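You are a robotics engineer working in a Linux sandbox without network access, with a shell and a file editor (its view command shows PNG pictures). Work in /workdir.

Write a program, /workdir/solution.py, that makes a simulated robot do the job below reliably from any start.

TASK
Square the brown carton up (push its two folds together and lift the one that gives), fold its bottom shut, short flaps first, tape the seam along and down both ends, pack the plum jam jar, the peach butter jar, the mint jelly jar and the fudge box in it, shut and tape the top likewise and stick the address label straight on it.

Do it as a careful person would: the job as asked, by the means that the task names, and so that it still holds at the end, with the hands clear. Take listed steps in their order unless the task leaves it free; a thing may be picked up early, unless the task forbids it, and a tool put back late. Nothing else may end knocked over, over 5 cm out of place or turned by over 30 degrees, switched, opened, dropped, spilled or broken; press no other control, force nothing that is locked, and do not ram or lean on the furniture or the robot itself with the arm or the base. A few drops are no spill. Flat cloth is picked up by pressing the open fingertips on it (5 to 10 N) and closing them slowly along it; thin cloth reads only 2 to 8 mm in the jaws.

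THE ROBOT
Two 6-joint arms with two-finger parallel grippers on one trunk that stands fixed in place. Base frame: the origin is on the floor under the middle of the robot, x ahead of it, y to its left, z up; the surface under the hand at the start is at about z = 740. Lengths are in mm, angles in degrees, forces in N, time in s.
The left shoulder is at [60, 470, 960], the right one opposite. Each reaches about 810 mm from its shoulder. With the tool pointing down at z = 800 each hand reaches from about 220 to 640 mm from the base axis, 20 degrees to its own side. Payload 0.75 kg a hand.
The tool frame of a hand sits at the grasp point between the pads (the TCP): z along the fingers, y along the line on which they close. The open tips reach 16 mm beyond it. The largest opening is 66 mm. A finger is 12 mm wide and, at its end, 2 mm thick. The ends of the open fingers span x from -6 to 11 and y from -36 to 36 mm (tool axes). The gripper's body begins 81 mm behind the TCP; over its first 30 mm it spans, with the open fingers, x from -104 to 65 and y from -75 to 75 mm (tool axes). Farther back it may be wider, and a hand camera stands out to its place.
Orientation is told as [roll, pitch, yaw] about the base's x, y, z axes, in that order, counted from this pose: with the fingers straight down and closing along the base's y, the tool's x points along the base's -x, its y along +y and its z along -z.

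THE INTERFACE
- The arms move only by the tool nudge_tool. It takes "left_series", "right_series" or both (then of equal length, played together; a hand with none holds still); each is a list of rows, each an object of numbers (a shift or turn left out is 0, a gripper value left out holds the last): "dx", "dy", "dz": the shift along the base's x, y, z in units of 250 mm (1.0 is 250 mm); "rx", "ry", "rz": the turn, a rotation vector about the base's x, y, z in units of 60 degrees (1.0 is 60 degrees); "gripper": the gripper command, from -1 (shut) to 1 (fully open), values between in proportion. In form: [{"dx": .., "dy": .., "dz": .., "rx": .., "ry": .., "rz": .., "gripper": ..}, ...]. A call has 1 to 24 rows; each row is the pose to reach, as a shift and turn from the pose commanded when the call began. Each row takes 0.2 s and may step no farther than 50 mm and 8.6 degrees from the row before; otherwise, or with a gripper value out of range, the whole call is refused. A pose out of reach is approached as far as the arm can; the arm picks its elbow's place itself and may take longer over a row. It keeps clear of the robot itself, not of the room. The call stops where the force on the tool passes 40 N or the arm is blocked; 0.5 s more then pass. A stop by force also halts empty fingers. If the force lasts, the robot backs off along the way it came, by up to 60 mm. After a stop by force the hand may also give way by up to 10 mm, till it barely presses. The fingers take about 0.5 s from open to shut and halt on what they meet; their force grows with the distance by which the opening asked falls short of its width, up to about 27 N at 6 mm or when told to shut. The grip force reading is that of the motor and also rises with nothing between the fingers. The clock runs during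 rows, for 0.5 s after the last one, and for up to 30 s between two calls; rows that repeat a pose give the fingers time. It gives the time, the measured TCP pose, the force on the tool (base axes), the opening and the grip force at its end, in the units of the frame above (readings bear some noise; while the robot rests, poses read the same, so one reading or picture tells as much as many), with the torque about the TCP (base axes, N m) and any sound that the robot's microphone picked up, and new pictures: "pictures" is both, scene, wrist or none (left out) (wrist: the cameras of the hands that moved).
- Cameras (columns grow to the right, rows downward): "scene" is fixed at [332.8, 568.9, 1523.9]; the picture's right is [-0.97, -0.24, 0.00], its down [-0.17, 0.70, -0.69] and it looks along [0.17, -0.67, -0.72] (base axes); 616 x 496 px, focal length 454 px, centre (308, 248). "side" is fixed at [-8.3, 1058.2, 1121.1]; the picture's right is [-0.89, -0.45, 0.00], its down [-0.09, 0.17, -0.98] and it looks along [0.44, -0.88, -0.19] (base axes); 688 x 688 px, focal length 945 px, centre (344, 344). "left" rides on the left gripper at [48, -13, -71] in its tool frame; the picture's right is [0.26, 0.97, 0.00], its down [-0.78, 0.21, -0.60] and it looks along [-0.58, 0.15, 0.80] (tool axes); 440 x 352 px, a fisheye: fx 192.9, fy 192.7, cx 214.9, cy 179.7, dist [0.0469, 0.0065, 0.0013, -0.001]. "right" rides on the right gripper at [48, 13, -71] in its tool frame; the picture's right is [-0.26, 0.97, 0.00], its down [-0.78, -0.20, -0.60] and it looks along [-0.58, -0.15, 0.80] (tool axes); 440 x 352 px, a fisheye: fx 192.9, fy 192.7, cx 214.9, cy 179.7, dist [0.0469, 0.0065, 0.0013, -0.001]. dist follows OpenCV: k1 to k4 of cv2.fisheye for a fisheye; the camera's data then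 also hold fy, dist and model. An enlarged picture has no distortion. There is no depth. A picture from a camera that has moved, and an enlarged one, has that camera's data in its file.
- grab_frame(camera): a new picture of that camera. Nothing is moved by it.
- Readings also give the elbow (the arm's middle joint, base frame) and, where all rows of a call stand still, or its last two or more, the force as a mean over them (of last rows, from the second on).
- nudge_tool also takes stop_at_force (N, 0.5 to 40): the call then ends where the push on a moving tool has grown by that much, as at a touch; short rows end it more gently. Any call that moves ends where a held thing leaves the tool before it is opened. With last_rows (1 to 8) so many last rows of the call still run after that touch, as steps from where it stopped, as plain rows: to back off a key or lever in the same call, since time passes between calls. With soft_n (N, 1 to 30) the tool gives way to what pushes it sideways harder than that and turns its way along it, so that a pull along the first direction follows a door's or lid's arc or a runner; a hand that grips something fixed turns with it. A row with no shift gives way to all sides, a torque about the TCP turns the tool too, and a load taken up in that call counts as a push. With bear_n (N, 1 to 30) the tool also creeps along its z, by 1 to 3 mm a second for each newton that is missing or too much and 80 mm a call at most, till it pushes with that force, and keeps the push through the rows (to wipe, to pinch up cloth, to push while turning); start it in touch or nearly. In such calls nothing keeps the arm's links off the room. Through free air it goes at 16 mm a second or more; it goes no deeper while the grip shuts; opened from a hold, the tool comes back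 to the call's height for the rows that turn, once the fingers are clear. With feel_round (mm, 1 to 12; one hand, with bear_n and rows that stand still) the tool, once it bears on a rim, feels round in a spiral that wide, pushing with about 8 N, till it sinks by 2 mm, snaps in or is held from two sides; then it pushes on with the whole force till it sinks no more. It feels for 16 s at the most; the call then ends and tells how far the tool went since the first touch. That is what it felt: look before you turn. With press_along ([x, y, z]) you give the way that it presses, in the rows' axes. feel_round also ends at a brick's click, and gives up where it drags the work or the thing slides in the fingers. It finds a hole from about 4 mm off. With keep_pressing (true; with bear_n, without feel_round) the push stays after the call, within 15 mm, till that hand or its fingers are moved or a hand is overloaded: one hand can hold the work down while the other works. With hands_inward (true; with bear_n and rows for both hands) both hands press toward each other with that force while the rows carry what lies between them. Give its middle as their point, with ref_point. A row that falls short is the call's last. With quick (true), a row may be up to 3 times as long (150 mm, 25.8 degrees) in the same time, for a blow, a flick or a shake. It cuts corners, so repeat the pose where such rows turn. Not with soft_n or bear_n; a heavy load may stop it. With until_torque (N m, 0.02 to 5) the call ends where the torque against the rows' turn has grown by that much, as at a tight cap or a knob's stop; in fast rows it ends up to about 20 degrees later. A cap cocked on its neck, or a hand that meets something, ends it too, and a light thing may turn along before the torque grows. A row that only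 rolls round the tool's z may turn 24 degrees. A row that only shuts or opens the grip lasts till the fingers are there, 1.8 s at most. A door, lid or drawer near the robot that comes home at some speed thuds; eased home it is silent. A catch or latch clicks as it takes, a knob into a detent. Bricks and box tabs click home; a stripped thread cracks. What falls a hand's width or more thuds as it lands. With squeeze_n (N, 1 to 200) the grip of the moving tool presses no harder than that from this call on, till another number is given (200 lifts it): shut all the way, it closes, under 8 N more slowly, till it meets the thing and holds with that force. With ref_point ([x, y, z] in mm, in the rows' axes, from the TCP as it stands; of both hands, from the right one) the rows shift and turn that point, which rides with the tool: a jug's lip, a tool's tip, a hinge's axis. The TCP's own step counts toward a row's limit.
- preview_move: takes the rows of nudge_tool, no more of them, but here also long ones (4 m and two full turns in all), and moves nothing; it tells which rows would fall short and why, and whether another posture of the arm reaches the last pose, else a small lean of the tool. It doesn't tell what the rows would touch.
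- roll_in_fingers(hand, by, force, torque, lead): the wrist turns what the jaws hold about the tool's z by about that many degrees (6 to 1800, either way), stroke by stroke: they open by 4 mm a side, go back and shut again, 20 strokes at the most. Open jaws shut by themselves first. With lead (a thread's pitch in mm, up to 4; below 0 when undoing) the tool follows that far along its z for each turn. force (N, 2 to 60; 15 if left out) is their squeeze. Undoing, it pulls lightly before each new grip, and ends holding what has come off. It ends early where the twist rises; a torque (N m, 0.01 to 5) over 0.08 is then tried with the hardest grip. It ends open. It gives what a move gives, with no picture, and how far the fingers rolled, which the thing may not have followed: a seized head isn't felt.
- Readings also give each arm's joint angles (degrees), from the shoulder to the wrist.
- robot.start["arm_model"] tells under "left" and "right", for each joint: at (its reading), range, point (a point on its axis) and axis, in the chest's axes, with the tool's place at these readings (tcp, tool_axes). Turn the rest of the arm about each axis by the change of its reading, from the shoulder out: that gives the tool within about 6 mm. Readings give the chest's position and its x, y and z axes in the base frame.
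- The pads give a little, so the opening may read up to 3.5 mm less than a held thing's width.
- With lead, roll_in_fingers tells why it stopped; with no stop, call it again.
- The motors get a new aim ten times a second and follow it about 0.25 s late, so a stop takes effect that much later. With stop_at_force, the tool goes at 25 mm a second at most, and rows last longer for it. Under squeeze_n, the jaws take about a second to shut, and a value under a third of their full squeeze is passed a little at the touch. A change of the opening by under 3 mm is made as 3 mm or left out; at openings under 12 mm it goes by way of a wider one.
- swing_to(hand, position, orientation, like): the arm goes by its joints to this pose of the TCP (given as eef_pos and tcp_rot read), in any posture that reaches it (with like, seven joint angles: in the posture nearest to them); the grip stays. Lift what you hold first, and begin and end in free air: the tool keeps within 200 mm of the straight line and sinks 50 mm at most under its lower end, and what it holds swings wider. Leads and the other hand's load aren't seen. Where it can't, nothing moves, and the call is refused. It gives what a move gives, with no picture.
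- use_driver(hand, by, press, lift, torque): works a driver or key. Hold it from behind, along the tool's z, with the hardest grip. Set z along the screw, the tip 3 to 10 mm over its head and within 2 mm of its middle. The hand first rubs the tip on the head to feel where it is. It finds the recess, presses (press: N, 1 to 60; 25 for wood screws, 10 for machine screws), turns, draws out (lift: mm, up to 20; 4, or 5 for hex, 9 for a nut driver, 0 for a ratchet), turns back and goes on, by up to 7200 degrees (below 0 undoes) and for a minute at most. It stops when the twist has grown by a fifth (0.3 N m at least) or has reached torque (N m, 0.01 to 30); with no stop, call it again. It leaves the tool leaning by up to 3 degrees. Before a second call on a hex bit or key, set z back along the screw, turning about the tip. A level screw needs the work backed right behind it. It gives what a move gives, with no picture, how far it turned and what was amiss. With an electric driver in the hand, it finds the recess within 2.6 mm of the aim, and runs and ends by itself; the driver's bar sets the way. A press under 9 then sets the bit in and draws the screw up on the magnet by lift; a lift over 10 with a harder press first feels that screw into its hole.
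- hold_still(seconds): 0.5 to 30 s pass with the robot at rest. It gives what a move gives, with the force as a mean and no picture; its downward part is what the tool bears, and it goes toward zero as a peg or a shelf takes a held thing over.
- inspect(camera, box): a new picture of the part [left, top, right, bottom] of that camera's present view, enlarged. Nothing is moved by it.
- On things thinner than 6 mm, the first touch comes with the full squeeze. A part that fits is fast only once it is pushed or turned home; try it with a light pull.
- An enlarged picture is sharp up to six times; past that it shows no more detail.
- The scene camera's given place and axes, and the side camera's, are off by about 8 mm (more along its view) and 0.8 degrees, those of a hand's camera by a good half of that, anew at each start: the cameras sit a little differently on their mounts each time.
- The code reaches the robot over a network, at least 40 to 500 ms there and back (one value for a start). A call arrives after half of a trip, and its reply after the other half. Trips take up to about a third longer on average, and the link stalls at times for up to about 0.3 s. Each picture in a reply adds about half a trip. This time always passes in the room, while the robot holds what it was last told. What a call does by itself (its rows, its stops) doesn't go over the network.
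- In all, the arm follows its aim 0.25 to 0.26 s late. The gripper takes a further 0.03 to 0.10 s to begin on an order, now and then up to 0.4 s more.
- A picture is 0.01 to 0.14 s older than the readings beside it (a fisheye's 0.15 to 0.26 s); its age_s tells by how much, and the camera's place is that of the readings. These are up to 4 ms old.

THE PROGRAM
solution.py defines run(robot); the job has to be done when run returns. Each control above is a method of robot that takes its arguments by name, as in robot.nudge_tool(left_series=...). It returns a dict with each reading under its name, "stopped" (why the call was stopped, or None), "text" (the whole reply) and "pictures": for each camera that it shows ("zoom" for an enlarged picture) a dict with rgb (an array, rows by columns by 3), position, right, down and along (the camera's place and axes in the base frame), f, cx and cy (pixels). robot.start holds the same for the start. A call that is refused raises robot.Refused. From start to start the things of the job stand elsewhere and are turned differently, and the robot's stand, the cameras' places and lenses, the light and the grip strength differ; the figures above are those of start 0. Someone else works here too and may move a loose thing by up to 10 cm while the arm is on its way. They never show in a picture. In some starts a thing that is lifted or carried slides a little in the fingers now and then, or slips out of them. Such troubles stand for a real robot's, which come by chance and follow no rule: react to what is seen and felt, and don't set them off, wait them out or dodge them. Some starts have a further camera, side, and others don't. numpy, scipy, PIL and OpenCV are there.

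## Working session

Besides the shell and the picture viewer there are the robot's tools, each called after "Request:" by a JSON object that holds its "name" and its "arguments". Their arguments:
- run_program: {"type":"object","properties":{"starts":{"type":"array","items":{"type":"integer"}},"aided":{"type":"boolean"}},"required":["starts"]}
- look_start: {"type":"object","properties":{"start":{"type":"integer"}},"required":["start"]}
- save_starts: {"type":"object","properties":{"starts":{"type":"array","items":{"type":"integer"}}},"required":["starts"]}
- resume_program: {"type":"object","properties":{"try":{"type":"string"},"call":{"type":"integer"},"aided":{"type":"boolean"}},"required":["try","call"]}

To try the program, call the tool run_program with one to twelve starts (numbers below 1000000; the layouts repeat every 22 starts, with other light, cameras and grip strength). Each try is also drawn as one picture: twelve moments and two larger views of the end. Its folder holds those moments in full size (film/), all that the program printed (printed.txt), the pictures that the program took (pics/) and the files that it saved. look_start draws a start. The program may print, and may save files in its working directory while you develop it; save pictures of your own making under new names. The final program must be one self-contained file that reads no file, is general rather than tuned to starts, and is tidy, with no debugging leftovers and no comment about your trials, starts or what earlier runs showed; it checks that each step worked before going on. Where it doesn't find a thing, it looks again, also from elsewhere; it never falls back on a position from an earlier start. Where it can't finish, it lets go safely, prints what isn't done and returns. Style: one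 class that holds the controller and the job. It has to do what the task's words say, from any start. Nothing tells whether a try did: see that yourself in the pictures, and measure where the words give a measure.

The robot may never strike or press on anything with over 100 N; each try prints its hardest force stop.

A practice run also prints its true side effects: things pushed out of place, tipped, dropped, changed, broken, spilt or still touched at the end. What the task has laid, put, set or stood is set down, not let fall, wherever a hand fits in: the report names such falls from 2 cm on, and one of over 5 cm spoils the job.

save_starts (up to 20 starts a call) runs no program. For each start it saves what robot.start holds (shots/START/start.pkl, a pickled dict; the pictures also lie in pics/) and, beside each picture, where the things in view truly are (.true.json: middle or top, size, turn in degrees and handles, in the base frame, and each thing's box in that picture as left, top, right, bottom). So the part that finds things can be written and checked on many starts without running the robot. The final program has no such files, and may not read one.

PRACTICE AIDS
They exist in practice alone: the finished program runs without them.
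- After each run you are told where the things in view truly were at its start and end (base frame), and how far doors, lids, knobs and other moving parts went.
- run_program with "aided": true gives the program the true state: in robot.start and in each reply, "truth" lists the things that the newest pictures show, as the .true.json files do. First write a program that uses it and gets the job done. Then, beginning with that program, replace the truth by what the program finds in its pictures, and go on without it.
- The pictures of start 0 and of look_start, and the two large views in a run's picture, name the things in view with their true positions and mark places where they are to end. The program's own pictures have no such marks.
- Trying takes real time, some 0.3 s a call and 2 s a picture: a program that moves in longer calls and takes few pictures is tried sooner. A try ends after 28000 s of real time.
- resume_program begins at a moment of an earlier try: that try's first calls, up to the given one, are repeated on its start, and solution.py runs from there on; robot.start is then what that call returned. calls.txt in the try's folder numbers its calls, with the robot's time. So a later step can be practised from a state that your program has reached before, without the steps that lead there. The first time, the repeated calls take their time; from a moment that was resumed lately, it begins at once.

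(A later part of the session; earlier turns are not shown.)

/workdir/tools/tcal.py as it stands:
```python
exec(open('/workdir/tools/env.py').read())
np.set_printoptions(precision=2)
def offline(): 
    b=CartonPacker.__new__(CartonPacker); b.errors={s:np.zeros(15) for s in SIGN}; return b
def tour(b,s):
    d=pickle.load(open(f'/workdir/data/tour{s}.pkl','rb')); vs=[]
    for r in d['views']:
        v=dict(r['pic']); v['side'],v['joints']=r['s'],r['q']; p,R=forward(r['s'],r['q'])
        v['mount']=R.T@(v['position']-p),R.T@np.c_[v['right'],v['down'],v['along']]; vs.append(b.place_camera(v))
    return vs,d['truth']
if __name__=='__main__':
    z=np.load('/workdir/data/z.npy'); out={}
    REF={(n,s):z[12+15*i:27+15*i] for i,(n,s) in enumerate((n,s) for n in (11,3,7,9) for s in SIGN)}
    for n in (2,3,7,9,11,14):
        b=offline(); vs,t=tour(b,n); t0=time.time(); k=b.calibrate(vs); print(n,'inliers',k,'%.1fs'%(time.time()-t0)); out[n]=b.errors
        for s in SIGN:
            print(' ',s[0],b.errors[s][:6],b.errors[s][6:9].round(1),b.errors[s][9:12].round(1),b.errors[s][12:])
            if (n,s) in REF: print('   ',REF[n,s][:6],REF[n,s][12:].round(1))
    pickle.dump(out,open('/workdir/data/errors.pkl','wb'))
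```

```bash
cd /workdir; cat src/n_shut.py src/o_tape.py src/p_label.py src/x_job.py
```

```text
    # ------------------------------------------------------------------ folding

    def hold_short_flaps(self):
        """Folds both short flaps in; the right hand's open fingers end up one on each."""
        def near(angle, out=0):
            x, z = on_flap(HALF_LENGTH, angle, 45, out)
            return self.at(-x, 18, z - 4, hand(-15, 45), 0)

        def far(angle, out=0):
            x, z = on_flap(HALF_LENGTH, angle, min(52 + angle / 3, 66), out)
            return self.at(x - 33, -14, z - 4, hand(90, 55 + min(angle, 90) / 5, 180), 66)

        for side, (point, rot, opening) in (('left', near(0, 25)), ('right', far(0, 25))):
            self.swing(side, within_reach(side, (point + Z * 70, rot)))
            self.go(side, (point, rot, opening))
        self.settle('left', 'right')
        self.move(left=[near(a) for a in (0, 15, 30, 45, 60, 75, 90, 98)],
                  right=[far(a) for a in (0, 10, 20, 30, 40, 50, 60, 70)], speed=50)
        self.trace('near')
        self.go('right', far(85), far(100), speed=40)
        self.trace('far')
        self.go('left', near(80), near(70, 30), self.at(-170, 60, 120, hand(-15, 45)), speed=80)
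        self.trace('both')

    def left_flap(self, angle, out=0):
        y, z = on_flap(HALF_WIDTH, angle, 56, out)
        return self.at(-20, y, z + 3, HOLDING, 0)

    def right_flap(self, angle, out=0):
        y, z = on_flap(HALF_WIDTH, angle, 54, out)
        return self.at(-62, -y, z + 3, hand(108, 50, 180), 0)

    def fold_long_flaps(self, *sides):
        """Pushes the long flaps on these sides down. True if the hands then rest on the top."""
        flaps = {side: self.left_flap if side == 'left' else self.right_flap for side in sides}
        for side, flap in flaps.items():
            point, rot, _ = flap(0, 25)
            self.swing(side, within_reach(side, (point + Z * 70, rot)))
            self.go(side, flap(0, 25))
        self.settle(*sides)
        self.move(**{side: [flap(a) for a in (0, 15, 30, 45, 60, 75, 90, 112 if side == 'left' else 105)]
                     for side, flap in flaps.items()}, speed=50)
        self.trace('folded', *sides)
        return all(4 < self.give(side) < 32 for side in sides)

    def hold_seam(self):
        """The left hand goes from its flap across the seam and holds both; the right lets go."""
        self.go('left', self.left_flap(75), self.at(-20, 0, 22, HOLDING), self.at(-20, -17, 12, HOLDING),
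                self.at(-20, -17, -20, HOLDING), speed=50)
        self.go('right', self.right_flap(80, 20), self.at(-62, -120, 100, hand(108, 50, 180), 50))
        self.trace('hold')
        self.find_carton('inverted' if self.things[CARTON][0][2] > 900 else 'shut', sides=['right'])
        return 10 < self.give('left') < 33 and self.bends[1] > 45

    def shut_top(self):
        """Ends with the left hand across the seam, holding both long flaps. False if that fails."""
        if self.shape == 'open' or self.bends[0] < 25:
            self.hold_short_flaps()
            shut = self.fold_long_flaps('left')
            self.shift('right', Z * 100)
        else:
            shut = self.fold_long_flaps('left')
        return shut and self.fold_long_flaps('right') and self.hold_seam()

    def shut_bottom(self):
        """Turns the carton by one long flap, folds the other, then that one, and holds both."""
        if self.shape == 'inverted' and self.bends[0] > 25:
            return self.fold_long_flaps(*SIGN) and self.hold_seam()
        if self.shape == 'standing' and self.bends[0] < 55:
            self.crease_short_flaps()
            self.find_carton('standing')
        start, yaw = self.things[CARTON]
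        place, heading = self.work_place(), SEAM - 4
        place[2] = start[2]

        def pinch(angle, back=0, *opening):
            x, y, z = Y * HALF_WIDTH + rx(angle) @ vec(-70 - back, 0, 48)
            return self.at(x, y, z, rx(angle) @ hand(0, 8), *opening)

        above, path = (pinch(0, 70)[0] + Z * 40, pinch(0)[1]), []
        for t in np.linspace(1, 0, 7):
            self.things[CARTON] = start + (place - start) * t, yaw + (heading + 4 - yaw) * t
            path.insert(0, pinch(0))
        self.swing('left', above, *path)
        self.go('left', pinch(0, 50, 44))
        self.settle('left')
        self.go('left', pinch(0), speed=60)
        self.grip('left', 0)
        self.trace('pinched')
        if self.opening('left') < 1:
            return False
        self.go('left', *path, speed=60, turn=20)
        self.things[CARTON] = place, heading
        self.trace('turned')
        self.find_carton(self.shape, sides=['right'])
        if not self.fold_long_flaps('right'):
            return False
        self.go('left', *[pinch(a) for a in (0, 20, 40, 60, 72, 45)], speed=50)
        self.trace('rolled')
        self.go('left', pinch(45, 0, 30), pinch(45, 0), pinch(45, 60), speed=50)
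        self.shift('left', vec(0, 40, 60), 0)
        self.swing('left', self.at(-20, 90, 110, HOLDING))
        self.go('left', self.left_flap(40, 15), self.left_flap(45), self.left_flap(60), speed=50)
        return self.hold_seam()

    def on_wall(self, k, place, angle, second, lift=0, y=69):
        """Open fingertips on a long wall of the carton, tipped by `angle` from bottom up.

        They hold only while they stand nearly square to the wall, so they ride with it.
        """
        centre, yaw = place
        c, s = cos_sin(angle)
        axes = rz(yaw) @ ry(-angle)
        middle = vec(*centre[:2], TABLE + 86 * abs(c) + 103 * s + lift)
        return tips_at(middle + axes @ vec(52, k * y, 0 if second else 63),
                       axes @ ry(180 * second) @ hand(-k * 90, 11), 66)

    def tip_over(self, second, place):
        """Squeezes the carton between both hands and gives it a quarter turn onto a new place."""
        start = self.things[CARTON]

        def wall(k, t, lift=0, y=69):
            between = [a + (b - a) * t for a, b in zip(start, place)]
            return self.on_wall(k, between, 90 * (second + t), second, lift, y)

        for side, k in SIGN.items():
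            self.swing(side, wall(k, 0, 60, 110), wall(k, 0), wall(k, .5), wall(k, 1))
        self.both(lambda k: [wall(k, 0, 0, 92)])
        self.settle(*SIGN)
        self.both(lambda k: [wall(k, 0, 3)], speed=30)
        self.trace('squeezed')
        if not 140 < self.span() < 175:
            self.both(lambda k: [wall(k, 0, 0, 100), wall(k, 0, 80, 130)])
            return
        grip = np.mean([self.pose(side)[0][2] - wall(k, 0)[0][2] for side, k in SIGN.items()])
        self.both(lambda k: [wall(k, t, 22) for t in np.linspace(0, 1, 7)], speed=70, turn=25)
        self.trace('turned', round(grip, 1))
        self.move(**{side: [self.shifted(side, Z * (wall(k, 1, grip - 2)[0][2] - self.pose(side)[0][2]))]
                     for side, k in SIGN.items()}, speed=30)
        self.trace('set down')
        self.both(lambda k: [wall(k, 1, 0, 88), wall(k, 1, 60, 100), wall(k, 1, 110, 150)], speed=80)
        self.things[CARTON] = place

    def flip(self):
        """Turns the carton the right way up, by way of one of its ends."""
        def cost(place):
            hands = [hand_outline(side, self.on_wall(k, place, 180, 1, 0, 80), 66)
                     for side, k in SIGN.items()]
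            return (3 * max(0, 12 - self.clearance(np.vstack(hands), [CARTON]))
                    + np.linalg.norm(place[0] - self.work_place()))

        place = min(((self.work_place() + (x, y, 0), SEAM + 3) for x in (0, -10, -20)
                     for y in range(-25, 26, 5)), key=cost)
        self.trace('! flip to', place, cost(place))
        self.tip_over(0, place)
        self.find_carton('lying')
        self.tip_over(1, place)

    # ------------------------------------------------------------------ taping

    def gun_lying(self, raised=0, up=0):
        """The hand on the gun's handle, with the gun lying (0) or stood up on its roller (1).

        While the table bears the roller, the gun's weight can't turn it in the fingers.
        """
        centre, yaw = self.things[GUN]
        end = ROLLER - Z * 29
        axes = rz(yaw - 25 * raised) @ ry(36 * raised**2) @ rx(90 * raised)
        rest = vec(*centre[:2], TABLE + 29 + 13 * math.hypot(*axes[:2, 2]) + up)
        point = rest + rz(yaw) @ (end - GUN_CENTRE) + axes @ (self.gun_grip[0] - end)
        return point, axes @ self.gun_grip[1]

    def grip_gun(self):
        def handle(back=50):
            rot = self.gun_lying(.11)[1]
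            return self.gun_lying()[0] - rot[:, 2] * back, rot

        self.gun_grip = GUN_GRIP
        for _ in range(4):
            if self.come_to(GUN, 'right', handle, flipped=True):
                self.go('right', handle(30) + (50,), handle(0), speed=60)
                self.grip('right', 0)
                if abs(self.opening('right') - 19) < 4:
                    self.gun_home = self.gun_home or self.things[GUN]
                    return
                self.leave_gun()
        raise Unfinished('the tape gun could not be gripped')

    def leave_gun(self):
        self.let_go('right', 60)
        self.shift('right', -130 * self.goal('right')[1][:, 2])

    def widen_gap(self):
        """Slides the gun aside for the time being, where it leaves too little room to work in."""
        low, high = self.gap()
        centre, yaw = self.things[GUN]
        side = rectangle(154, 62, 20) @ rz(yaw).T + (*centre[:2], TABLE)
        shift = 0
        while (high - low + shift < 480
               and self.clearance(side - Y * (shift + 5), (CARTON, GUN)) > 18):
            shift += 5
        if shift > 25:
            self.grip_gun()
            self.shift('right', -Y * shift, speed=40)
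            self.things[GUN] = self.things[GUN][0] - Y * shift, self.things[GUN][1]
            self.leave_gun()
            self.still_there(GUN, 'right')

    def take_gun(self):
        self.grip_gun()
        self.payload['right'] = .45
        self.go('right', *[self.gun_lying(t) for t in np.linspace(.2, 1, 9)], turn=25)
        self.go('right', self.gun_lying(1, 30), self.gun_lying(1, self.things[CARTON][0][2] - 660))

    def put_gun_back(self):
        self.go('right', self.gun_lying(1, self.things[CARTON][0][2] - 660))
        self.measure_gun()
        self.go('right', self.gun_lying(1, 30))
        self.settle('right', within=3)
        self.go('right', self.gun_lying(1), speed=40)
        self.go('right', *[self.gun_lying(t) for t in np.linspace(.9, .11, 9)], turn=25)
        self.trace('! laid')
        self.leave_gun()

    def roller_at(self, x, z, pitch, twist=0):
        """The hand that puts the roller here over the seam; a twist of the wrist presses it on."""
        centre, yaw = self.things[CARTON]
        axes = rz(yaw) @ ry(pitch) @ rx(90)
        point = centre + rz(yaw) @ vec(x, 0, z) + axes @ (self.gun_grip[0] - ROLLER)
        return point, rz(yaw) @ ry(pitch + twist) @ rx(90) @ self.gun_grip[1]

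    def roll(self, *places, speed=30):
        self.go('right', *[self.roller_at(*place) for place in places], speed=speed, turn=15)
        self.tape_report(places[-1])

    def roller_push(self):
        """The level force at the roller, along the seam, that would explain the wrist's torque."""
        point, rot = self.pose('right')
        lever = rot @ self.gun_grip[1].T @ (ROLLER - self.gun_grip[0])
        return self.torque('right') @ rz(self.things[CARTON][1])[:, 1] / lever[2] * 1000

    def roll_on_wall(self, k, heights, pitch):
        """Rolls along the far (1) or near (-1) end wall, pressing hard enough for the tape to take."""
        free, twist = self.roller_push(), 20
        self.roll((k * 116, heights[0], pitch), speed=50)
        for z in heights:
            self.roll((k * 110, z, pitch, k * twist))
            while k * (self.roller_push() - free) < 5.7 and twist < 35:
                twist += 4
                self.roll((k * 110, z, pitch, k * twist))
        return k * twist

    def press_on_top(self, x, z, pitch):
        """Rolls to a place on the seam; gives the height to aim at for the right pressure."""
        self.roll((x, z, pitch), speed=40)
        return np.clip(z + self.give('right') - 22, -22, 0)

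    def laid(self):
        """The stretches of tape that were heard to come off the roll since it last parted."""
        return ' '.join(self.sounds).split('snap')[-1].count('rip')

    def start_strip(self):
        """Lays the tape up the far end and round onto the top. Gives the height to go on at."""
        for _ in range(3):
            self.roll((150, 55, 84), speed=80)
            self.measure_gun()
            self.roll((145, -45, 84), speed=80)
            self.settle('right', within=3)
            self.sounds = []
            self.roll_on_wall(1, (-45, -32, -20, -6), 84)
            far = self.laid()
            self.roll((116, -6, 84))
            self.measure_gun()
            self.roll((116, 26, 86))
            self.settle('right', within=6)
            if far >= 2:
                self.roll((92, 24, 88))
                z = self.press_on_top(84, 4, 88)
                z = self.press_on_top(76, z, 88)
                z = self.press_on_top(55, z, 88)
                if self.laid() > far:
                    return z
                self.roll((55, 55, 86))
        raise Bumped('the tape would not take')

    def tape_seam(self):
        """One strip up the far end, along the seam and down the near end. True if it ran unbroken."""
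        self.roll((160, 100, 50), (155, 80, 68), speed=120)
        z = self.start_strip()
        begun = self.laid()
        self.go('left', self.shifted('left', Z * 55), self.at(-20, 50, 40, HOLDING),
                self.at(-20, 50, -20, HOLDING), speed=60)
        self.trace('hold')
        self.sounds = []
        z = self.press_on_top(-20, z, 86)
        z = self.press_on_top(-75, z, 84)
        self.roll((-100, z, 82), (-128, z + 5, 78))
        top = self.laid()
        self.roll((-132, -14, 40))
        self.measure_gun()
        self.roll((-132, -14, 40))
        self.settle('right', within=3)
        twist = self.roll_on_wall(-1, (-14, -32, -52), 40)
        whole = ' '.join(self.sounds).split('snap')[0].count('rip')
        for pitch in (47, 54, 60, 66):
            self.roll((-110, -52, pitch, twist))
            if self.sounds[-1:] == ['snap']:
                break
        self.roll((-125, -52, 48), (-150, -50, 48), (-150, 50, 48), speed=60)
        self.go('left', self.shifted('left', Z * 70), self.shifted('left', vec(30, 100, 100)))
        self.roll((0, 120, 45), speed=100)
        self.trace('! taped', begun, top, whole)
        return top >= 3 and whole >= top + 2

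    # ------------------------------------------------------------------ labelling

    def label_pinch(self, heading, up=0, back=0):
        """The left hand on the corner of the label that stands out from the feeder."""
        centre, yaw = self.things[LABEL]
        axes = rz(yaw + 90)
        point = centre + axes @ (vec(-49, 22, up) - rz(heading) @ X * back)
        return tips_at(point, axes @ hand(heading, 15, -90))

    def take_label(self):
        def room(heading):
            poses = [self.label_pinch(heading, 0, back) for back in (0, 45)]
            wrists = [point - rot[:, 2] * HAND for point, rot in poses]
            return min(min(wrist[0] for wrist in wrists) - 240, 0) - abs(heading + 70)

        self.search(LABEL, 'left')
        for _ in range(3):
            heading = max(range(-80, -44, 10), key=room)
            self.swing('left', self.label_pinch(heading, 110, 60), self.label_pinch(heading),
                       self.at(-49, 51, 20, hand(heading, 15, -90)))
            self.go('left', self.label_pinch(heading, 55, 40) + (24,))
            if self.still_there(LABEL, 'left'):
                break
        self.go('left', self.label_pinch(heading, 0, 45))
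        self.settle('left')
        self.go('left', self.label_pinch(heading), speed=30)
        self.grip('left', 0)
        self.trace('label', heading)
        point, rot = self.goal('left')
        room = np.clip((point - rot[:, 2] * HAND)[0] - 235, 0, 60)
        back = rz(self.things.pop(LABEL)[1]) @ -Y * room
        self.go('left', *[self.shifted('left', back * part + Z * up)
                          for part, up in ((0, 15), (.35, 40), (1, 80), (1, 130))], speed=30)
        return heading

    def stick_label(self):
        """Lays the label on the left top flap, along the seam, and presses it on."""
        heading = self.take_label()

        def laid(z, pitch, droop):
            return self.at(-49, 51, z, ry(-droop) @ hand(heading, pitch, -90))

        def dab(x, y, z):
            return self.at(x, y, z, hand(90, 60), 50)

        self.swing('right', dab(0, -60, 150)[:2])
        self.go('left', laid(105, 8, 15))
        self.settle('left')
        self.look('left')
        self.look('right')
        self.go('left', laid(40, 8, 15), laid(25, 8, 12), laid(14, 12, 5), laid(7, 15, 0), speed=30)
        self.go('right', dab(22, 22, 30))
        self.go('right', dab(22, 22, -6), speed=40)
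        self.trace('pressed')
        self.grip('left', 14)
        self.shift('left', -40 * self.goal('left')[1][:, 2], speed=30)
        self.shift('left', vec(0, 60, 100), 66)
        for x, y in ((22, 57), (22, 5), (-22, 5), (-22, 30), (-22, 57)):
            self.go('right', self.shifted('right', Z * 26), dab(x, y, 20), dab(x, y, -6), speed=70)
        self.shift('right', vec(0, -80, 120), 66)

    # ------------------------------------------------------------------ the job

    def open_carton(self):
        for height in (5.5, 6.5, 4.5, 7.3, 5.5, 3.5):
            self.line_up_flat()
            if self.square(height):
                self.things[CARTON] = self.things[CARTON][0] + Y * 72, 0
                self.find_carton('tube')
                return
        raise Unfinished('the carton would not square up')

    def seal(self, shapes, shut):
        """Shuts one end of the carton and tapes it, and does so again until the tape holds."""
        for _ in range(5):
            self.find_carton(*shapes)
            if not shut():
                self.back_off()
                continue
            self.take_gun()
            unbroken = self.tape_seam()
            if self.shape == 'shut':
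                self.things[GUN] = self.gun_home
            self.put_gun_back()
            self.find_carton(self.shape)
            if unbroken and min(self.bends) > 60:
                return
        raise Unfinished('the flaps would not stay shut')

    def back_off(self):
        """Opens both hands a little and takes them up, clear of the carton."""
        self.move(**{side: [self.shifted(side, 0, self.opening(side) + 14)] for side in SIGN}, hold=2)
        self.move(**{side: [within_reach(side, self.shifted(side, shift)) for shift in (
            Z * 25 - 30 * self.goal(side)[1][:, 2],
            Y * SIGN[side] * 50 + Z * max(50, 1010 - self.goal(side)[0][2]))] for side in SIGN}, speed=80)

    def seal_bottom(self):
        self.seal(('standing', 'inverted'), self.shut_bottom)

    def seal_top(self):
        self.seal(('open', 'shut'), self.shut_top)

    def label(self):
        self.stick_label()
        self.watch(SIGN, 0)

    def steps(self):
        return [('survey', self.survey), ('lane', self.clear_lane), ('open', self.open_carton),
                ('stand', self.stand_up), ('bottom', self.seal_bottom), ('flip', self.flip),
                ('pack', self.pack), ('top', self.seal_top),
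                ('label', self.label)]
```

```bash
cd /workdir; cat exp/dev.py; cat lg; cat mk; cat tools/env.py tools/data.py; ls runs | tail -20; df -h . | tail -1
```

```text
import pickle, base64, json, time, zlib, traceback
np.set_printoptions(precision=1, suppress=True, linewidth=170)
V=vec; K=tuple(SIGN.items()); TN={GUN:'red tape gun'}
class Tap:
    def __init__(s,r,b): s.r,s.b=r,b
    def __getattr__(s,n):
        f=getattr(s.r,n)
        if n in('start','Refused'): return f
        def g(**k):
            o=f(**k)
            if o.get('pictures'): s.b.note(o)
            return o
        return g
def log(*a):
    with open('log.txt','a') as f: print(' '.join(' '.join(map(str,a)).split()),file=f)
class Dev(CartonPacker):
    SPY=()
    SKIP=('robot','reply','truth','fresh','views','saved')
    def __init__(self, robot):
        if 'left_eef_pos' not in robot.start: robot.start.update(robot.hold_still(seconds=.5))
        self.truth={}; self.fresh={}; self.saved=[]; self.step=''
        super().__init__(Tap(robot,self)); self.note(robot.start)
        if ST: self.__dict__.update(pickle.loads(zlib.decompress(base64.b64decode(ST))))
    def state(self, tag):
        d={k:v for k,v in self.__dict__.items() if k not in self.SKIP}
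        with open('state.txt','a') as f: f.write(json.dumps([tag,self.reply['time'],base64.b64encode(zlib.compress(pickle.dumps(d))).decode()])+'\n')
    def note(self, r):
        t=r.get('truth') or []
        if isinstance(t,dict): t=t['things']
        self.fresh={x['name']:x for x in t}; self.truth.update(self.fresh)
    def look(self,side):
        v=super().look(side); self.saved.append(dict(v,truth=dict(self.fresh),step=self.step,time=self.reply['time'],things=dict(self.things),by=traceback.extract_stack()[-2].name)); return v
    def plan_rows(self, paths, speed, turn):
        for s in paths:
            m=max(reach(s,*w[:2]) for w in paths[s])
            if m>604: log('  ! far',s,round(m))
        rows=super().plan_rows(paths,speed,turn)
        for s in paths:
            q=min((r[s][0] for r in rows),key=joint_room)
            if joint_room(q)<1: log('  ! limit',s,q)
            if min(abs(r[s][0][4]) for r in rows)<8: log('  ! singular',s)
        return rows
    def extra(self):
        x=[l[:110] for l in self.reply['text'].split('\n') if l and not l.startswith(('left_','right_','time','chest')) and 'joints allow' not in l and 'stops so far' not in l and not (l.startswith('heard') and self.payload['right']>.4 and 'thud' not in l)]
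        if x: log('  !',[f.name+':%d'%f.lineno for f in traceback.extract_stack() if f.name not in('go','move','both','shift','grip','extra','swing','swing_joints','run_steps')][-1],x)
    def move(self,*a,**k):
        ok=super().move(*a,**k); self.extra(); return ok
    def swing_joints(self,*a):
        ok=super().swing_joints(*a)
        if not ok: self.extra()
        return ok
    def trace(self, *tag):
        if self.SPY and self.step in self.SPY and not str(tag[0]).startswith(('!','room','floor','dragged')):
            self.zoom('scene',V(*self.things[CARTON][0][:2],830),260); t=self.fresh
            if CARTON in t: c,a=carton_truth(t,self.shape,self.things[CARTON][1]); tag+=('C',c[:2].round(),a,'t%g'%t[CARTON]['tilt'])
            if self.step=='open': tag+=tuple('w%.0f'%(180-x['now'] if 'back' in n else x['now']) for n,x in t.items() if n.endswith('wall'))[:1]
        if str(tag[0]).startswith('! '): return log(*tag)
        log(*tag,*['| %s e%s F%s o%.0f'%(s[0],np.round(self.pose(s)[0]-self.goal(s)[0]).astype(int),np.round(self.force(s)).astype(int),self.opening(s)) for s in SIGN])
    def snap(self, cam): return self.robot.grab_frame(camera=cam)
    def zoom(self, cam, p, half):
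        c=self.cams.get(cam)
        if not c: return
        d=np.asarray(p,float)-c['position']; z=d@c['along']
        u=c['cx']+c['f']*(d@c['right'])/z; v=c['cy']+c['f']*(d@c['down'])/z; h=c['f']*half/z; H,W=2*c['cy'],2*c['cx']; hw=h*W/H
        return self.robot.inspect(camera=cam,box=[int(max(0,u-hw)),int(max(0,v-h)),int(min(W,u+hw)),int(min(H,v+h))])
    def angles(self,t): return ' '.join('%s=%g'%(''.join(w[0] for w in n.split()[2:]),x['now']) for n,x in sorted(t.items()) if 'now' in x)
    def tape_report(b,l):
        W=rz(b.things[CARTON][1]); log(np.round(l).astype(int),'p%.1f'%b.roller_push(),'e',np.round(W.T@(b.pose('right')[0]-b.goal('right')[0])).astype(int),'F%.0f'%b.force('right')[2],''.join(s[0] for s in b.sounds))
    gauge=V(0,0,0)
    def own(b,c): return rz(b.gauge[2])@V(*c)+(*b.gauge[:2],0)
    def find_all(b,views):
        ok=super().find_all(views); t=b.truth; ns=[n for n in ITEMS+(LABEL,) if n in t]
        if len(ns)>2:
            b.gauge=least_squares(lambda x:np.ravel([(rz(x[2])@V(*t[n]['centre'])-b.things[n][0])[:2]+x[:2] for n in ns]),V(0,0,0),loss='cauchy',f_scale=2).x
            log('gauge',b.gauge,*[n[:4]+str(np.round(b.things[n][0]-b.own(t[TN.get(n,n)]['centre']))[:2].astype(int)) for n in ITEMS+(LABEL,GUN) if TN.get(n,n) in t])
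        return ok
    def calibrate(b,views):
        n=super().calibrate(views); log('inliers',n,b.errors['left'][:6],b.errors['right'][:6]); return n
    def still_there(b,n,side):
        ok=super().still_there(n,side); t=b.fresh.get(TN.get(n,n)); b.saved[-1]['name']=n
        if t: log('   err',(b.things[n][0]-b.own(t['centre']))[:2],'' if n in JARS else '%.0f'%wrap(b.things[n][1]-t['yaw']-b.gauge[2],180))
        return ok
    def find_carton(b,*shapes,**k):
        n=len(b.saved); t={}
        try: return super().find_carton(*shapes,**k)
        finally:
            for v in b.saved[n:]: t.update(v['truth']); v['shape']=b.shape; v['all']=t; v['fit']=b.things[CARTON],b.bends
            if CARTON in t:
                c,a=carton_truth(t,b.shape,b.things[CARTON][1]); c=b.own(c); a+=b.gauge[2]
                log('   err',(rz(-a)@(b.things[CARTON][0]-c))[:2],'%.1f'%(b.things[CARTON][1]-a),'tilt',t[CARTON]['tilt'],b.angles(t),*[m[:4]+str(np.round(rz(-a)@(b.own(t[m]['centre'])-c)).astype(int))+str(t[m]['tilt'] or '') for m in ITEMS+(LABEL,) if m in t and np.linalg.norm(V(*t[m]['centre'])-c)<130])
    def run_steps(self,first=None,last=None):
        if not ST: self.cams={c:{k:v for k,v in p.items() if k!='rgb'} for c,p in self.robot.start['pictures'].items() if c in('scene','side')}
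        st=self.steps(); names=[n for n,_ in st]
        try:
            for n,f in st[names.index(first or names[0]):names.index(last or names[-1])+1]:
                self.step=n; log('==',n,round(self.reply['time'])); f(); self.state(n)
            print('through',n,round(self.reply['time']))
        except Exception as e:
            print('FAILED in',self.step,repr(e)[:120]); log('FAILED',repr(e)[:150],[f.name+':%d'%f.lineno for f in traceback.extract_tb(e.__traceback__)][1:6]); self.snap('scene'); self.snap('left'); self.snap('right')
        finally:
            for i in range(0,len(self.saved),60): pickle.dump(dict(views=self.saved[i:i+60],errors=self.errors,tint=self.table_tint,gauge=self.gauge),open('views%s.pkl'%(i//60 or ''),'wb'))
def carton_truth(t,shape,near):
    f=t[CARTON]; c=V(*f['centre']); a=f['yaw']+90
    if shape=='flat': return V(*c[:2],TABLE)+rz(a)@V(0,-72,0),wrap(a)
    if shape=='tube': return V(*c[:2],TABLE),wrap(a)
    if shape=='lying':
        w=[V(*x['centre']) for n,x in t.items() if n in(CARTON,CARTON+' back wall')]
        if len(w)==2: a=bearing((w[0]-w[1])[:2])+90; a=near+wrap(a-near,180); c=(w[0]+w[1])/2
        else: a=near; c=c+rz(a)@Y*74.5*np.sign((V(400,0,0)-c)@rz(a)@Y)
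        c=c+rz(a)@X*36; return V(*c[:2],946),a
    up=shape in('open','shut'); c=c+rz(a)@X*(-74.5 if up else 74.5)
    return V(*c[:2],840 if up else 911),near+wrap(a-90-near,180)
RG=rz(180)@DOWN
def gun_truth(t,G0):
    t=t.get('red tape gun')
    if not t or 'handles' not in t: return None
    H=V(*t['handles'][0]); d=V(*t['centre'])-H
    def f(x):
        G=Rotation.from_rotvec(x).as_matrix()@G0
        return np.r_[G@V(94.3,17.2,0)-d,(math.degrees(math.acos(G[2,2]))-t['tilt'])*1.5,x*.5]
    r=least_squares(f,V(.01,.01,.01)); return H,Rotation.from_rotvec(r.x).as_matrix()@G0
def chk(tag,s,poses,kg=0,n=6):
    ps=[poses[0][:2]]+[blend(a,b,(i+1)/n) for a,b in zip(poses,poses[1:]) for i in range(n)]; o=[]
    for q in inverse(s,*ps[0]):
        qs=[q]
        for p in ps[1:]: qs.append(min((x+360*np.round((qs[-1]-x)/360) for x in inverse(s,*p)),key=lambda x:np.abs(x-qs[-1]).sum()))
        o.append('room %d bend %d'%(min(map(joint_room,qs)),min(abs(q[4]) for q in qs)))
    print(tag,s,'reach %d load %.1f'%(max(reach(s,*p) for p in ps),max(shoulder_load(inverse(s,*p)[0],kg) for p in ps)),'| A',o[0],'| B',o[1])
#!/bin/bash
# usage: ./lg run start [from-step [width]]
f=/workdir/runs/$(printf %03d $1)_start$2/log.txt
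sed -n "/^== ${3:-}/,\$p" $f | grep -v '^File\|^\^\|^~\|^self\.' | sed 's/\[ /[/g; s/brown carton//g' | cut -c1-${4:-170}
#!/bin/bash
# usage: ./mk CLASS [first [last [run start tag]]]   builds a dev solution.py; prints the call number to resume from
cd /workdir; cat src/[a-y]_*.py > solution.py
python3 - "$@" >> solution.py <<'P'
import json,sys,glob
a=sys.argv[1:]+['']*6; st=None
if a[3]:
    d='/workdir/runs/%03d_start%s'%(int(a[3]),a[4])
    tag,t,st=[x for x in map(json.loads,open(d+'/state.txt')) if str(x[0])==a[5]][-1]
    n=[l.split()[0] for l in open(d+'/calls.txt') if l.split()[0].isdigit() and float(l.split()[1])<=t+.051][-1]
    print('resume',d,n,file=sys.stderr)
print('\nST=',repr(st)); print(open('/workdir/exp/dev.py').read())
print(open(a[0]).read() if a[0].endswith('.py') else 'def run(robot): %s(robot).run_steps(%r,%r)'%tuple(a[:3]))
P
python3 -c "import ast;ast.parse(open('/workdir/solution.py').read())"
import glob
exec(''.join(open(f).read() for f in sorted(glob.glob('/workdir/src/[a-y]_*.py')))+'\nST=None\n'+open('/workdir/exp/dev.py').read())
import sys; sys.path.insert(0,'/workdir/tools')
exec(open('/workdir/tools/tcal.py').read().split("if __name__")[0]); from summ import truth as shot_truth
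from PIL import Image
def run_views(run,s):
    ds=[pickle.load(open(f,'rb')) for f in sorted(glob.glob('/workdir/runs/%03d_start%d/views*.pkl'%(run,s)))]; b=offline(); b.errors=ds[0]['errors']; b.table_tint=ds[0].get('tint'); b.gauge=ds[0].get('gauge')
    return b,[b.place_camera(v) for d in ds for v in d['views']]
def tours():
    E=pickle.load(open('/workdir/data/errors.pkl','rb'))
    for n in (2,3,14):
        b=offline(); b.errors=E[n]; vs,t=tour(b,n); yield n,b,vs,{**shot_truth(n),**t}
    for f in sorted(glob.glob('/workdir/runs/*/views.pkl')):
        r,s=f.split('/')[3].split('_start'); b,vs=run_views(int(r),int(s)); vs=[v for v in vs if v['by']=='survey'][:26]
        if vs and int(s) not in tours.seen:
            tours.seen.add(int(s)); t=dict(shot_truth(int(s)%22)) if int(s)<22 else {}
            for v in vs: t.update(v['truth'])
            yield int(s),b,vs,t
tours.seen={2,3,14}
def sheet(ims,cols,path='/workdir/view/a.jpg'):
    h,w=ims[0].shape[:2]; M=np.zeros((h*((len(ims)-1)//cols+1),w*cols,3),'u1')
    for i,m in enumerate(ims): M[i//cols*h:][:h,i%cols*w:][:,:w]=m if m.ndim==3 else m[...,None]
    Image.fromarray(M).save(path,quality=88)
def draw(b,v,solids,col,im=None):
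    im=v['rgb'].copy() if im is None else im
    for _,c in solids:
        n=len(c); prs=[(i,j) for i in range(n) for j in range(i) if (n==8 and bin(i^j).count('1')==1) or (n==4 and i^j!=3) or (n>8 and i-j==2)]
        for i,j in prs: cv2.polylines(im,[(b.project(v,np.linspace(c[i],c[j],9))*16).astype(np.int32)],False,col,1,cv2.LINE_AA,4)
    return im
def load(run,s):
    b,vs=run_views(run,s); b.table_tint={s:np.zeros(3) for s in SIGN}; b.balance_colours(vs[:26]); return b,vs
078_start5
079_start0
079_start11
079_start12
079_start14
079_start3
079_start5
079_start7
079_start9
080_start1
080_start13
080_start5
081_start10
081_start11
081_start13
081_start14
081_start15
081_start18
081_start3
081_start6
/dev/vda        252G  2.9G   79G   4% /
```

```bash
cd /workdir; ./lg 81 3 stand; echo ======; ./lg 81 18 open
```

```text
== stand 195
pinched | l e[4 2 3] F[-2 8 6] o3 | r e[2 4 4] F[-1 -1 7] o3
stood | l e[-1 0 8] F[8 -10 6] o2 | r e[-3 -1 2] F[6 7 2] o2
== bottom 218
! carton standing [389.1 -4.9 911. ] -90.1 [23.] 0.88
err [0.5 0.2] -0.2 tilt 90 bbf=-0.9 fbf=1.3 lbf=-0.8 ltf=0 lw=89.9 rbf=-0.3 rtf=-0 rw=89.9
creased | l e[2 -3 7] F[2 -3 3] o9 | r e[2 1 6] F[5 6 4] o10
! carton standing [394.9 -10.4 911. ] -90.6 [77.] 0.85
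err [4. 2.1] -0.7 tilt 90 bbf=-0.9 fbf=1.3 lbf=80.4 ltf=-0 lw=88.8 rbf=80.6 rtf=0 rw=88.8
pinched | l e[1 -2 0] F[-4 3 1] o2 | r e[-1 -2 2] F[3 1 -1] o66
turned | l e[0 -1 0] F[-1 3 1] o2 | r e[-1 -2 3] F[3 1 -1] o66
! carton standing [391. -0. 911.] -26.4 [3.] 0.94
err [3. 3.5] -1.5 tilt 90 bbf=-0.2 btf=0.1 bw=92.6 fbf=1.1 lbf=80.3 ltf=-0 lw=87.4 rbf=80.5 rw=87.4
folded right | l e[25 26 -3] F[10 23 3] o8 | r e[-2 -8 -1] F[-11 -25 12] o0
! carton inverted [416.7 103.6 911. ] -8.9 [22. 17.] 0.9
err [6.7 -2. ] -1.1 tilt 90 bbf=8.3 btf=1.6 bw=91.5 fbf=6.7 lbf=80 ltf=0 lw=88.5 rbf=80.6
pinched | l e[2 1 0] F[-2 3 1] o2 | r e[1 0 -1] F[-1 -1 0] o66
turned | l e[3 2 0] F[-2 4 2] o2 | r e[1 0 -2] F[-1 -1 0] o66
! carton inverted [398.4 -0.5 911. ] -25.2 [15. 40.] 0.98
err [3.1 1.9] -0.3 tilt 90 bbf=1.8 btf=-0.1 bw=91.8 fbf=6.4 lbf=80 ltf=0 lw=88.2 rbf=80.5 rw=88.2
folded right | l e[28 27 -2] F[10 24 3] o7 | r e[-2 -8 0] F[-11 -24 11] o0
! carton inverted [417.4 87.7 911. ] -5.8 [1. 18.] 0.9
err [5.9 -0.7] -1.0 tilt 90 bbf=8.7 btf=1.2 bw=91.5 fbf=7.2 lbf=79.9 ltf=0.1 lw=88.5 rbf=80.6
pinched | l e[2 1 1] F[-2 4 2] o2 | r e[1 -1 0] F[-1 0 1] o66
turned | l e[2 2 0] F[-2 5 3] o2 | r e[2 -2 0] F[-1 -1 0] o66
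! carton inverted [396.9 1.5 911. ] -26.1 [16. 43.] 0.98
err [2.2 2.6] -1.3 tilt 90 bbf=1.7 btf=-1.2 bw=91.7 fbf=6.9 lbf=79.9 ltf=0.1 lw=88.3 rbf=80.5 rw=88.3
folded right | l e[29 30 -4] F[10 24 4] o7 | r e[1 -8 -1] F[-12 -27 13] o0
! carton inverted [415.2 89.7 911. ] -3.7 [1. 19.] 0.9
err [6.4 -3. ] -0.9 tilt 90 bbf=9.9 btf=2.2 bw=91.3 fbf=7.7 lbf=80 ltf=0.1 lw=88.7 rbf=80.6
pinched | l e[-1 0 0] F[-2 3 4] o2 | r e[1 -1 0] F[-2 -2 0] o66
turned | l e[-1 1 -1] F[-2 4 3] o2 | r e[1 -1 0] F[-1 0 -1] o66
! carton inverted [397.9 -0.3 911. ] -25.8 [17. 36.] 0.99
err [1.3 2.3] -0.9 tilt 90 bbf=2 btf=-0.2 bw=91.6 fbf=7.4 lbf=79.9 ltf=0.1 lw=88.4 rbf=80.5 rw=88.4
folded right | l e[26 29 -4] F[10 24 5] o7 | r e[0 -8 -1] F[-12 -26 11] o0
! carton inverted [413.7 73.4 911. ] -2.8 [20. 19.] 0.89
err [5.8 -1.4] 0.1 tilt 90 bbf=10.1 btf=1.8 bw=91.4 fbf=7.6 lbf=80.1 ltf=0.1 lw=88.6 rbf=81.5
pinched | l e[0 -1 1] F[-1 3 2] o2 | r e[1 0 0] F[-2 -1 0] o66
turned | l e[-1 0 1] F[-2 3 2] o2 | r e[1 0 0] F[-2 0 -1] o66
! carton inverted [397.3 -1.7 911. ] -25.1 [17. 35.] 0.99
err [1.8 2.2] -0.2 tilt 90 bbf=1.9 btf=-0.2 bw=91.6 fbf=7.4 lbf=80.1 ltf=0.1 lw=88.4 rbf=80.5 rw=88.4
folded right | l e[24 26 -4] F[10 24 3] o7 | r e[0 -8 5] F[-11 -28 13] o0
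FAILED Bumped('stopped in row 10 (left hand): the force on the tool passed its limit at 40 N (the readings are from after the stop); the commanded pose is no ['seal_botto
======
== open 116
! carton flat [403.6 -161.5 740. ] 29.2 [] 0.93
err [0. -3.6] 0.9 tilt 0 bbf=0 btf=0 bw=178 ftf=0 ltf=0 lw=2 rbf=-0
room -18 [390. -112. 740.] 0 | l e[0 -3 2] F[-2 1 0] o66 | r e[1 1 0] F[-3 -1 -1] o66
! blocked ['left']
dragged | l e[6 -5 16] F[6 -5 5] o0 | r e[14 -1 13] F[6 -4 11] o0
! carton flat [392.6 -103.8 740. ] 4.3 [] 0.92
err [-1.7 3.1] 0.9 tilt 0 btf=0 bw=178 fbf=0 lbf=0 ltf=0 lw=2 rbf=0 rtf=0 rw=2
room 13 [390. -112. 740.] 0 | l e[-1 3 -1] F[2 -2 0] o66 | r e[0 -1 4] F[0 1 -2] o66
floor [1.7 -1.6] | l e[-1 -2 7] F[-4 7 10] o66 | r e[0 2 3] F[-4 -4 9] o66
flat 350 | l e[3 8 0] F[-8 14 8] o66 | r e[2 -11 -3] F[-1 -11 -4] o66
gave 11 | l e[7 13 1] F[-2 14 7] o66 | r e[2 -9 -1] F[-1 -8 -1] o66
56 | l e[5 9 -1] F[2 7 5] o66 | r e[8 -15 7] F[-2 -16 13] o65
57 | l e[6 15 -8] F[-8 18 2] o66 | r e[5 -9 11] F[4 -6 10] o66
square | l e[5 9 -6] F[2 6 0] o66 | r e[5 -3 15] F[-2 -4 15] o66
half | l e[3 5 -8] F[1 2 -4] o66 | r e[3 0 14] F[5 2 11] o66
bent | l e[8 10 -9] F[-6 17 0] o66 | r e[9 -17 9] F[3 -13 11] o66
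! carton tube [451.2 -122.4 740. ] 1.0 [72.] 0.91
err [0.4 -0.9] 0.6 tilt 0 bbf=0 btf=0 bw=108.1 lbf=0 rbf=0 rtf=0 rw=71.9
== stand 220
! limit right [73.2 22.4 148.4 -103.3 71.1 174.6]
! limit right [73.2 22.4 148.4 -103.3 71.1 174.6]
! blocked ['left']
! limit right [62.5 26.8 144.3 -114.3 69.6 175.5]
! limit right [60. 27.9 143. -116.6 69.2 175.5]
pinched | l e[5 2 1] F[-2 10 4] o3 | r e[3 1 0] F[-1 -4 6] o3
stood | l e[-1 -1 6] F[9 -9 6] o2 | r e[0 -4 1] F[7 7 12] o2
== bottom 248
! carton standing [390.8 -21.5 911. ] -89.3 [18.] 0.88
err [0.6 -1.9] 0.3 tilt 90 bbf=0 fbf=1.3 lbf=-0.3 lw=89.5 rbf=0.9 rtf=0 rw=89.5
! crease_short_flaps:1099 ['stopped in row 2 (right hand): the held thing left the tool; the commanded pose is now the measured one']
creased | l e[0 0 0] F[-1 1 0] o10 | r e[0 0 0] F[1 0 3] o8
! carton standing [397.3 -24.3 911. ] -89.2 [28.] 0.79
err [4.5 -3.4] 0.4 tilt 90 bbf=0 fbf=0.3 lbf=108.5 lw=87.2 rbf=17 rtf=0 rw=87.2
pinched | l e[-1 0 0] F[-5 2 1] o2 | r e[-2 -1 2] F[4 0 -1] o66
turned | l e[1 0 -1] F[-1 4 1] o2 | r e[-2 -1 2] F[3 1 -1] o66
! carton standing [398. -32.4 911. ] -25.9 [41.] 0.9
err [1.2 2.7] -1.3 tilt 90 bbf=0.2 btf=-0.3 bw=92.7 fbf=0.3 lbf=101.7 ltf=-0 lw=87.3 rbf=17 rw=87.3
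folded right | l e[41 39 0] F[11 28 7] o4 | r e[1 -10 1] F[-11 -26 12] o0
! carton standing [410.4 29.3 911. ] -1.3 [24.] 0.87
err [3.3 -2.3] -0.7 tilt 90 bbf=0.8 btf=1.2 bw=92.7 fbf=1.2 lbf=86.9 lw=87.3 rbf=17.3
! far right 807
! far right 604
! far right 604
! far right 766
! far right 695
! far right 699
! crease_short_flaps:1099 ['stopped in row 5 (left hand): the held thing left the tool; the commanded pose is now the measured one']
! far right 702
! crease_short_flaps:1099 ['stopped in row 10 (left hand): the held thing left the tool; the commanded pose is now the measured one']
creased | l e[0 0 0] F[2 -3 5] o10 | r e[0 0 0] F[-3 -4 0] o8
! far right 761
! carton standing [408.1 65.8 911. ] -9.7 [24.] 0.85
err [1.3 -2.1] -2.1 tilt 90 bbf=0.8 btf=0.9 bw=92.8 fbf=1.5 lbf=109.2 lw=87.2 rbf=17.1
pinched | l e[2 -2 0] F[-1 3 1] o2 | r e[-1 -2 2] F[2 0 0] o66
turned | l e[2 0 0] F[-1 4 1] o2 | r e[-1 -2 3] F[2 0 -1] o66
! carton standing [400.1 -34.5 911. ] -25.6 [37.] 0.89
err [0.9 1.2] -1.0 tilt 90 bbf=0.3 btf=0.6 bw=92.7 fbf=1.4 lbf=102.7 ltf=-0 lw=87.3 rbf=17.1 rw=87.3
folded right | l e[44 39 -1] F[12 28 8] o4 | r e[-1 -7 0] F[-12 -27 14] o0
! carton inverted [422.4 30.4 911. ] 3.5 [17. 8.] 0.9
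err [2.9 -1.4] -1.9 tilt 90 bbf=1.4 btf=1 bw=92.7 fbf=1.2 lbf=95 lw=87.3 rbf=17.3
pinched | l e[1 -1 0] F[-1 4 2] o2 | r e[2 -1 0] F[-2 -1 -1] o66
turned | l e[1 0 0] F[1 -3 -1] o2 | r e[2 -1 1] F[0 -2 0] o66
! carton inverted [397.9 -30.2 911. ] -25.9 [15. -3.] 0.96
err [1.1 3.3] -2.3 tilt 90 bbf=0.3 btf=-0 bw=92.7 fbf=1.2 lbf=95 ltf=-0 lw=87.3 rbf=17.3 rw=87.3
folded right | l e[41 41 1] F[14 25 3] o4 | r e[0 -10 1] F[-12 -26 13] o0
! carton standing [376.5 8. 911. ] -20.9 [26.] 0.89
err [3. -3.3] 0.7 tilt 90 bbf=1.4 btf=1.3 bw=92.7 fbf=1.4 lbf=94.9 lw=87.3 rbf=17.6
! far right 716
! far right 604
! far right 604
! far right 678
! far right 627
! far right 630
! crease_short_flaps:1099 ['stopped in row 5 (left hand): the held thing left the tool; the commanded pose is now the measured one']
! far right 632
creased | l e[0 -4 9] F[-1 -4 11] o9 | r e[5 -5 2] F[0 -7 14] o8
! far right 686
! carton standing [367.3 52.6 911. ] 8.8 [20.] 0.89
err [2.4 1.3] -3.6 tilt 90 bbf=1.1 btf=0.4 bw=92.8 fbf=-0.1 lbf=105.4 lw=87.2 rbf=17.4 rw=87.2
pinched | l e[1 1 -1] F[1 -2 -1] o2 | r e[-2 -2 1] F[2 1 0] o66
turned | l e[2 0 -1] F[1 -3 0] o2 | r e[-1 -2 1] F[2 1 -1] o66
! carton standing [399.8 -31.8 911. ] -25.9 [40.] 0.91
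err [0.3 1.8] -1.3 tilt 90 bbf=0.2 btf=0.4 bw=92.7 fbf=-0.1 lbf=104.3 ltf=-0 lw=87.3 rbf=17.4 rw=87.3
folded right | l e[43 42 0] F[14 25 4] o4 | r e[1 -8 1] F[-10 -25 12] o0
! carton inverted [420.8 34.9 911. ] 3.3 [15. 9.] 0.9
err [2. -1.9] -1.0 tilt 90 bbf=1 btf=1.3 bw=92.7 fbf=1.3 lbf=96.7 lw=87.3 rbf=17.5
pinched | l e[0 -1 0] F[0 4 2] o2 | r e[2 -1 0] F[-1 0 0] o66
turned | l e[1 1 0] F[0 -4 -2] o2 | r e[2 -1 0] F[0 0 0] o66
! carton inverted [402.1 -30.9 911. ] -25.2 [15. 17.] 0.96
err [1.1 3.7] -1.5 tilt 90 bbf=0.2 btf=-0 bw=92.7 fbf=1.3 lbf=96.7 ltf=-0 lw=87.3 rbf=17.5 rw=87.3
folded right | l e[39 42 1] F[12 25 3] o3 | r e[4 -11 1] F[-8 -24 11] o0
FAILED Unfinished('the flaps would not stay shut') ['seal_bottom:1692', 'seal:1682']
```

```bash
cd /workdir; ls runs/081_start3 runs/081_start3/film; ./lg 81 15 top
```

```text
runs/081_start3:
calls.txt
film
film.png
log.txt
pics
printed.txt
solution.py
state.txt
views.pkl

runs/081_start3/film:
00_0s.png
01_26s.png
02_45s.png
03_69s.png
04_108s.png
05_137s.png
06_161s.png
07_200s.png
08_248s.png
09_314s.png
10_371s.png
11_427s.png
== top 698
! carton open [399.4 -28. 840. ] -22.6 [12.] 0.86
err [-1.1 -1.8] -0.8 tilt 90 btf=1 bw=89.3 ftf=-1.2 ltf=0.5 lw=90.7 rtf=-1.4 rw=90.7 plum[-53 -46 -60] peac[-58 42 -60] mint[60 46 -60] fudg[6 26 -75]4
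near | l e[0 -2 6] F[0 -1 6] o0 | r e[5 -4 1] F[-1 -7 2] o66
far | l e[-1 -1 5] F[1 -1 5] o0 | r e[3 -1 3] F[-1 -5 4] o66
both | l e[0 -1 -2] F[2 -4 0] o0 | r e[3 0 3] F[-3 -6 4] o66
folded left | l e[3 -5 16] F[-1 1 12] o0 | r e[4 0 2] F[-1 -4 4] o66
folded right | l e[5 -6 17] F[0 0 14] o0 | r e[1 2 9] F[2 4 6] o0
hold | l e[2 -7 21] F[-2 2 13] o0 | r e[-1 -1 -2] F[3 2 -1] o50
! carton shut [401. -26.2 840. ] -23.2 [60. -15.] 0.91
err [-1.4 2.7] -0.5 tilt 90 bbf=90 btf=85.1 bw=89.3 fbf=90 ftf=90.3 ltf=90 rbf=89.7 rtf=90 rw=90.7 plum[-54 -45 -60] peac[-57 42 -60] mint[60 46 -60] fudg[5 26 -75]5
! carton shut [398.9 -20.9 840. ] -26.1 [72. 84.] 0.92
err [-0.8 -0.9] 0.6 tilt 90 btf=51.5 bw=89.3 ftf=51.7 ltf=87.5 lw=90.7 rtf=87.6 rw=90.7 plum[-53 -47 -60] peac[-59 41 -60] mint[59 46 -60] fudg[4 26 -75]5
folded left | l e[5 -5 17] F[-1 0 14] o0 | r e[-1 1 -4] F[0 0 1] o66
folded right | l e[6 -5 17] F[0 1 15] o0 | r e[3 0 8] F[-3 -2 9] o0
hold | l e[2 -7 21] F[-3 4 16] o0 | r e[4 0 -2] F[3 4 -1] o51
! carton shut [399.3 -17.4 840. ] -26.7 [60. -14.] 0.91
err [-1.9 2.5] 0.0 tilt 90 bbf=90 btf=84.9 bw=89.3 fbf=90 ftf=90.3 ltf=90 rbf=89.7 rtf=90 rw=90.7 plum[-53 -47 -60] peac[-59 41 -60] mint[59 46 -60] fudg[4 26 -75]5
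! carton shut [397.6 -11.6 840. ] -29.7 [58. 88.] 0.9
err [0.3 -0.1] -0.0 tilt 90 btf=51.8 bw=89.3 ftf=51.8 ltf=87.6 lw=90.7 rtf=87.6 rw=90.7 plum[-52 -46 -60] peac[-57 43 -60] mint[61 46 -60] fudg[6 26 -75]5
folded left | l e[4 -5 18] F[0 0 14] o0 | r e[-1 2 -3] F[-1 -1 0] o66
folded right | l e[4 -6 17] F[0 0 14] o0 | r e[0 2 9] F[1 4 5] o0
hold | l e[4 -6 21] F[-2 2 14] o0 | r e[0 1 -2] F[3 4 -1] o50
! carton shut [396.7 -8.6 840. ] -30.3 [61. -16.] 0.91
err [-1.9 2. ] -0.6 tilt 90 bbf=90 btf=85.4 bw=89.3 fbf=90 ftf=90.3 ltf=90 rbf=89.7 rtf=90 rw=90.7 plum[-52 -46 -60] peac[-57 43 -60] mint[61 46 -60] fudg[6 26 -75]5
! carton shut [394.7 -3.3 840. ] -32.9 [58. 55.] 0.88
err [-0.6 -2.7] -0.2 tilt 90 btf=51.8 bw=89.3 ftf=51.8 ltf=87.5 lw=90.7 rtf=87.6 rw=90.7 plum[-53 -46 -60] peac[-58 42 -60] mint[60 47 -60] fudg[5 26 -75]5
folded left | l e[2 -5 17] F[1 -1 15] o0 | r e[-1 1 -5] F[-1 -1 0] o66
folded right | l e[3 -5 17] F[0 1 15] o0 | r e[2 2 8] F[0 -1 8] o0
hold | l e[0 -8 21] F[-3 3 16] o0 | r e[3 0 0] F[2 5 -2] o51
! carton shut [395.9 0.7 840. ] -33.0 [59. -14.] 0.91
err [-1.7 1.3] -0.3 tilt 90 bbf=90 btf=84.3 bw=89.3 fbf=90 ftf=90.3 ltf=90 rbf=89.7 rtf=90 rw=90.7 plum[-53 -46 -60] peac[-58 42 -60] mint[60 47 -60] fudg[5 26 -75]5
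! carton shut [395.1 2.5 840. ] -35.1 [58. 56.] 0.87
err [0.5 -1.7] -0.4 tilt 90 btf=51.8 bw=89.3 ftf=51.8 ltf=87.5 lw=90.7 rtf=87.5 rw=90.7 plum[-53 -46 -60] peac[-58 43 -60] mint[60 47 -60] fudg[5 27 -75]5
folded left | l e[2 -6 18] F[-3 2 14] o0 | r e[-1 1 -4] F[-1 -1 1] o66
folded right | l e[4 -6 17] F[-1 2 14] o0 | r e[3 2 7] F[-1 0 8] o0
hold | l e[3 -8 21] F[-3 2 15] o0 | r e[-2 0 -1] F[3 3 0] o50
! carton shut [395.6 6.3 840. ] -34.9 [57. -15.] 0.91
err [-1.3 1.6] -0.2 tilt 90 bbf=90 btf=84.5 bw=89.3 fbf=90 ftf=90.3 ltf=90 rbf=89.7 rtf=90 rw=90.7 plum[-53 -46 -60] peac[-58 43 -60] mint[60 47 -60] fudg[5 27 -75]5
FAILED Unfinished('the flaps would not stay shut') ['seal_top:1695', 'seal:1682']
```

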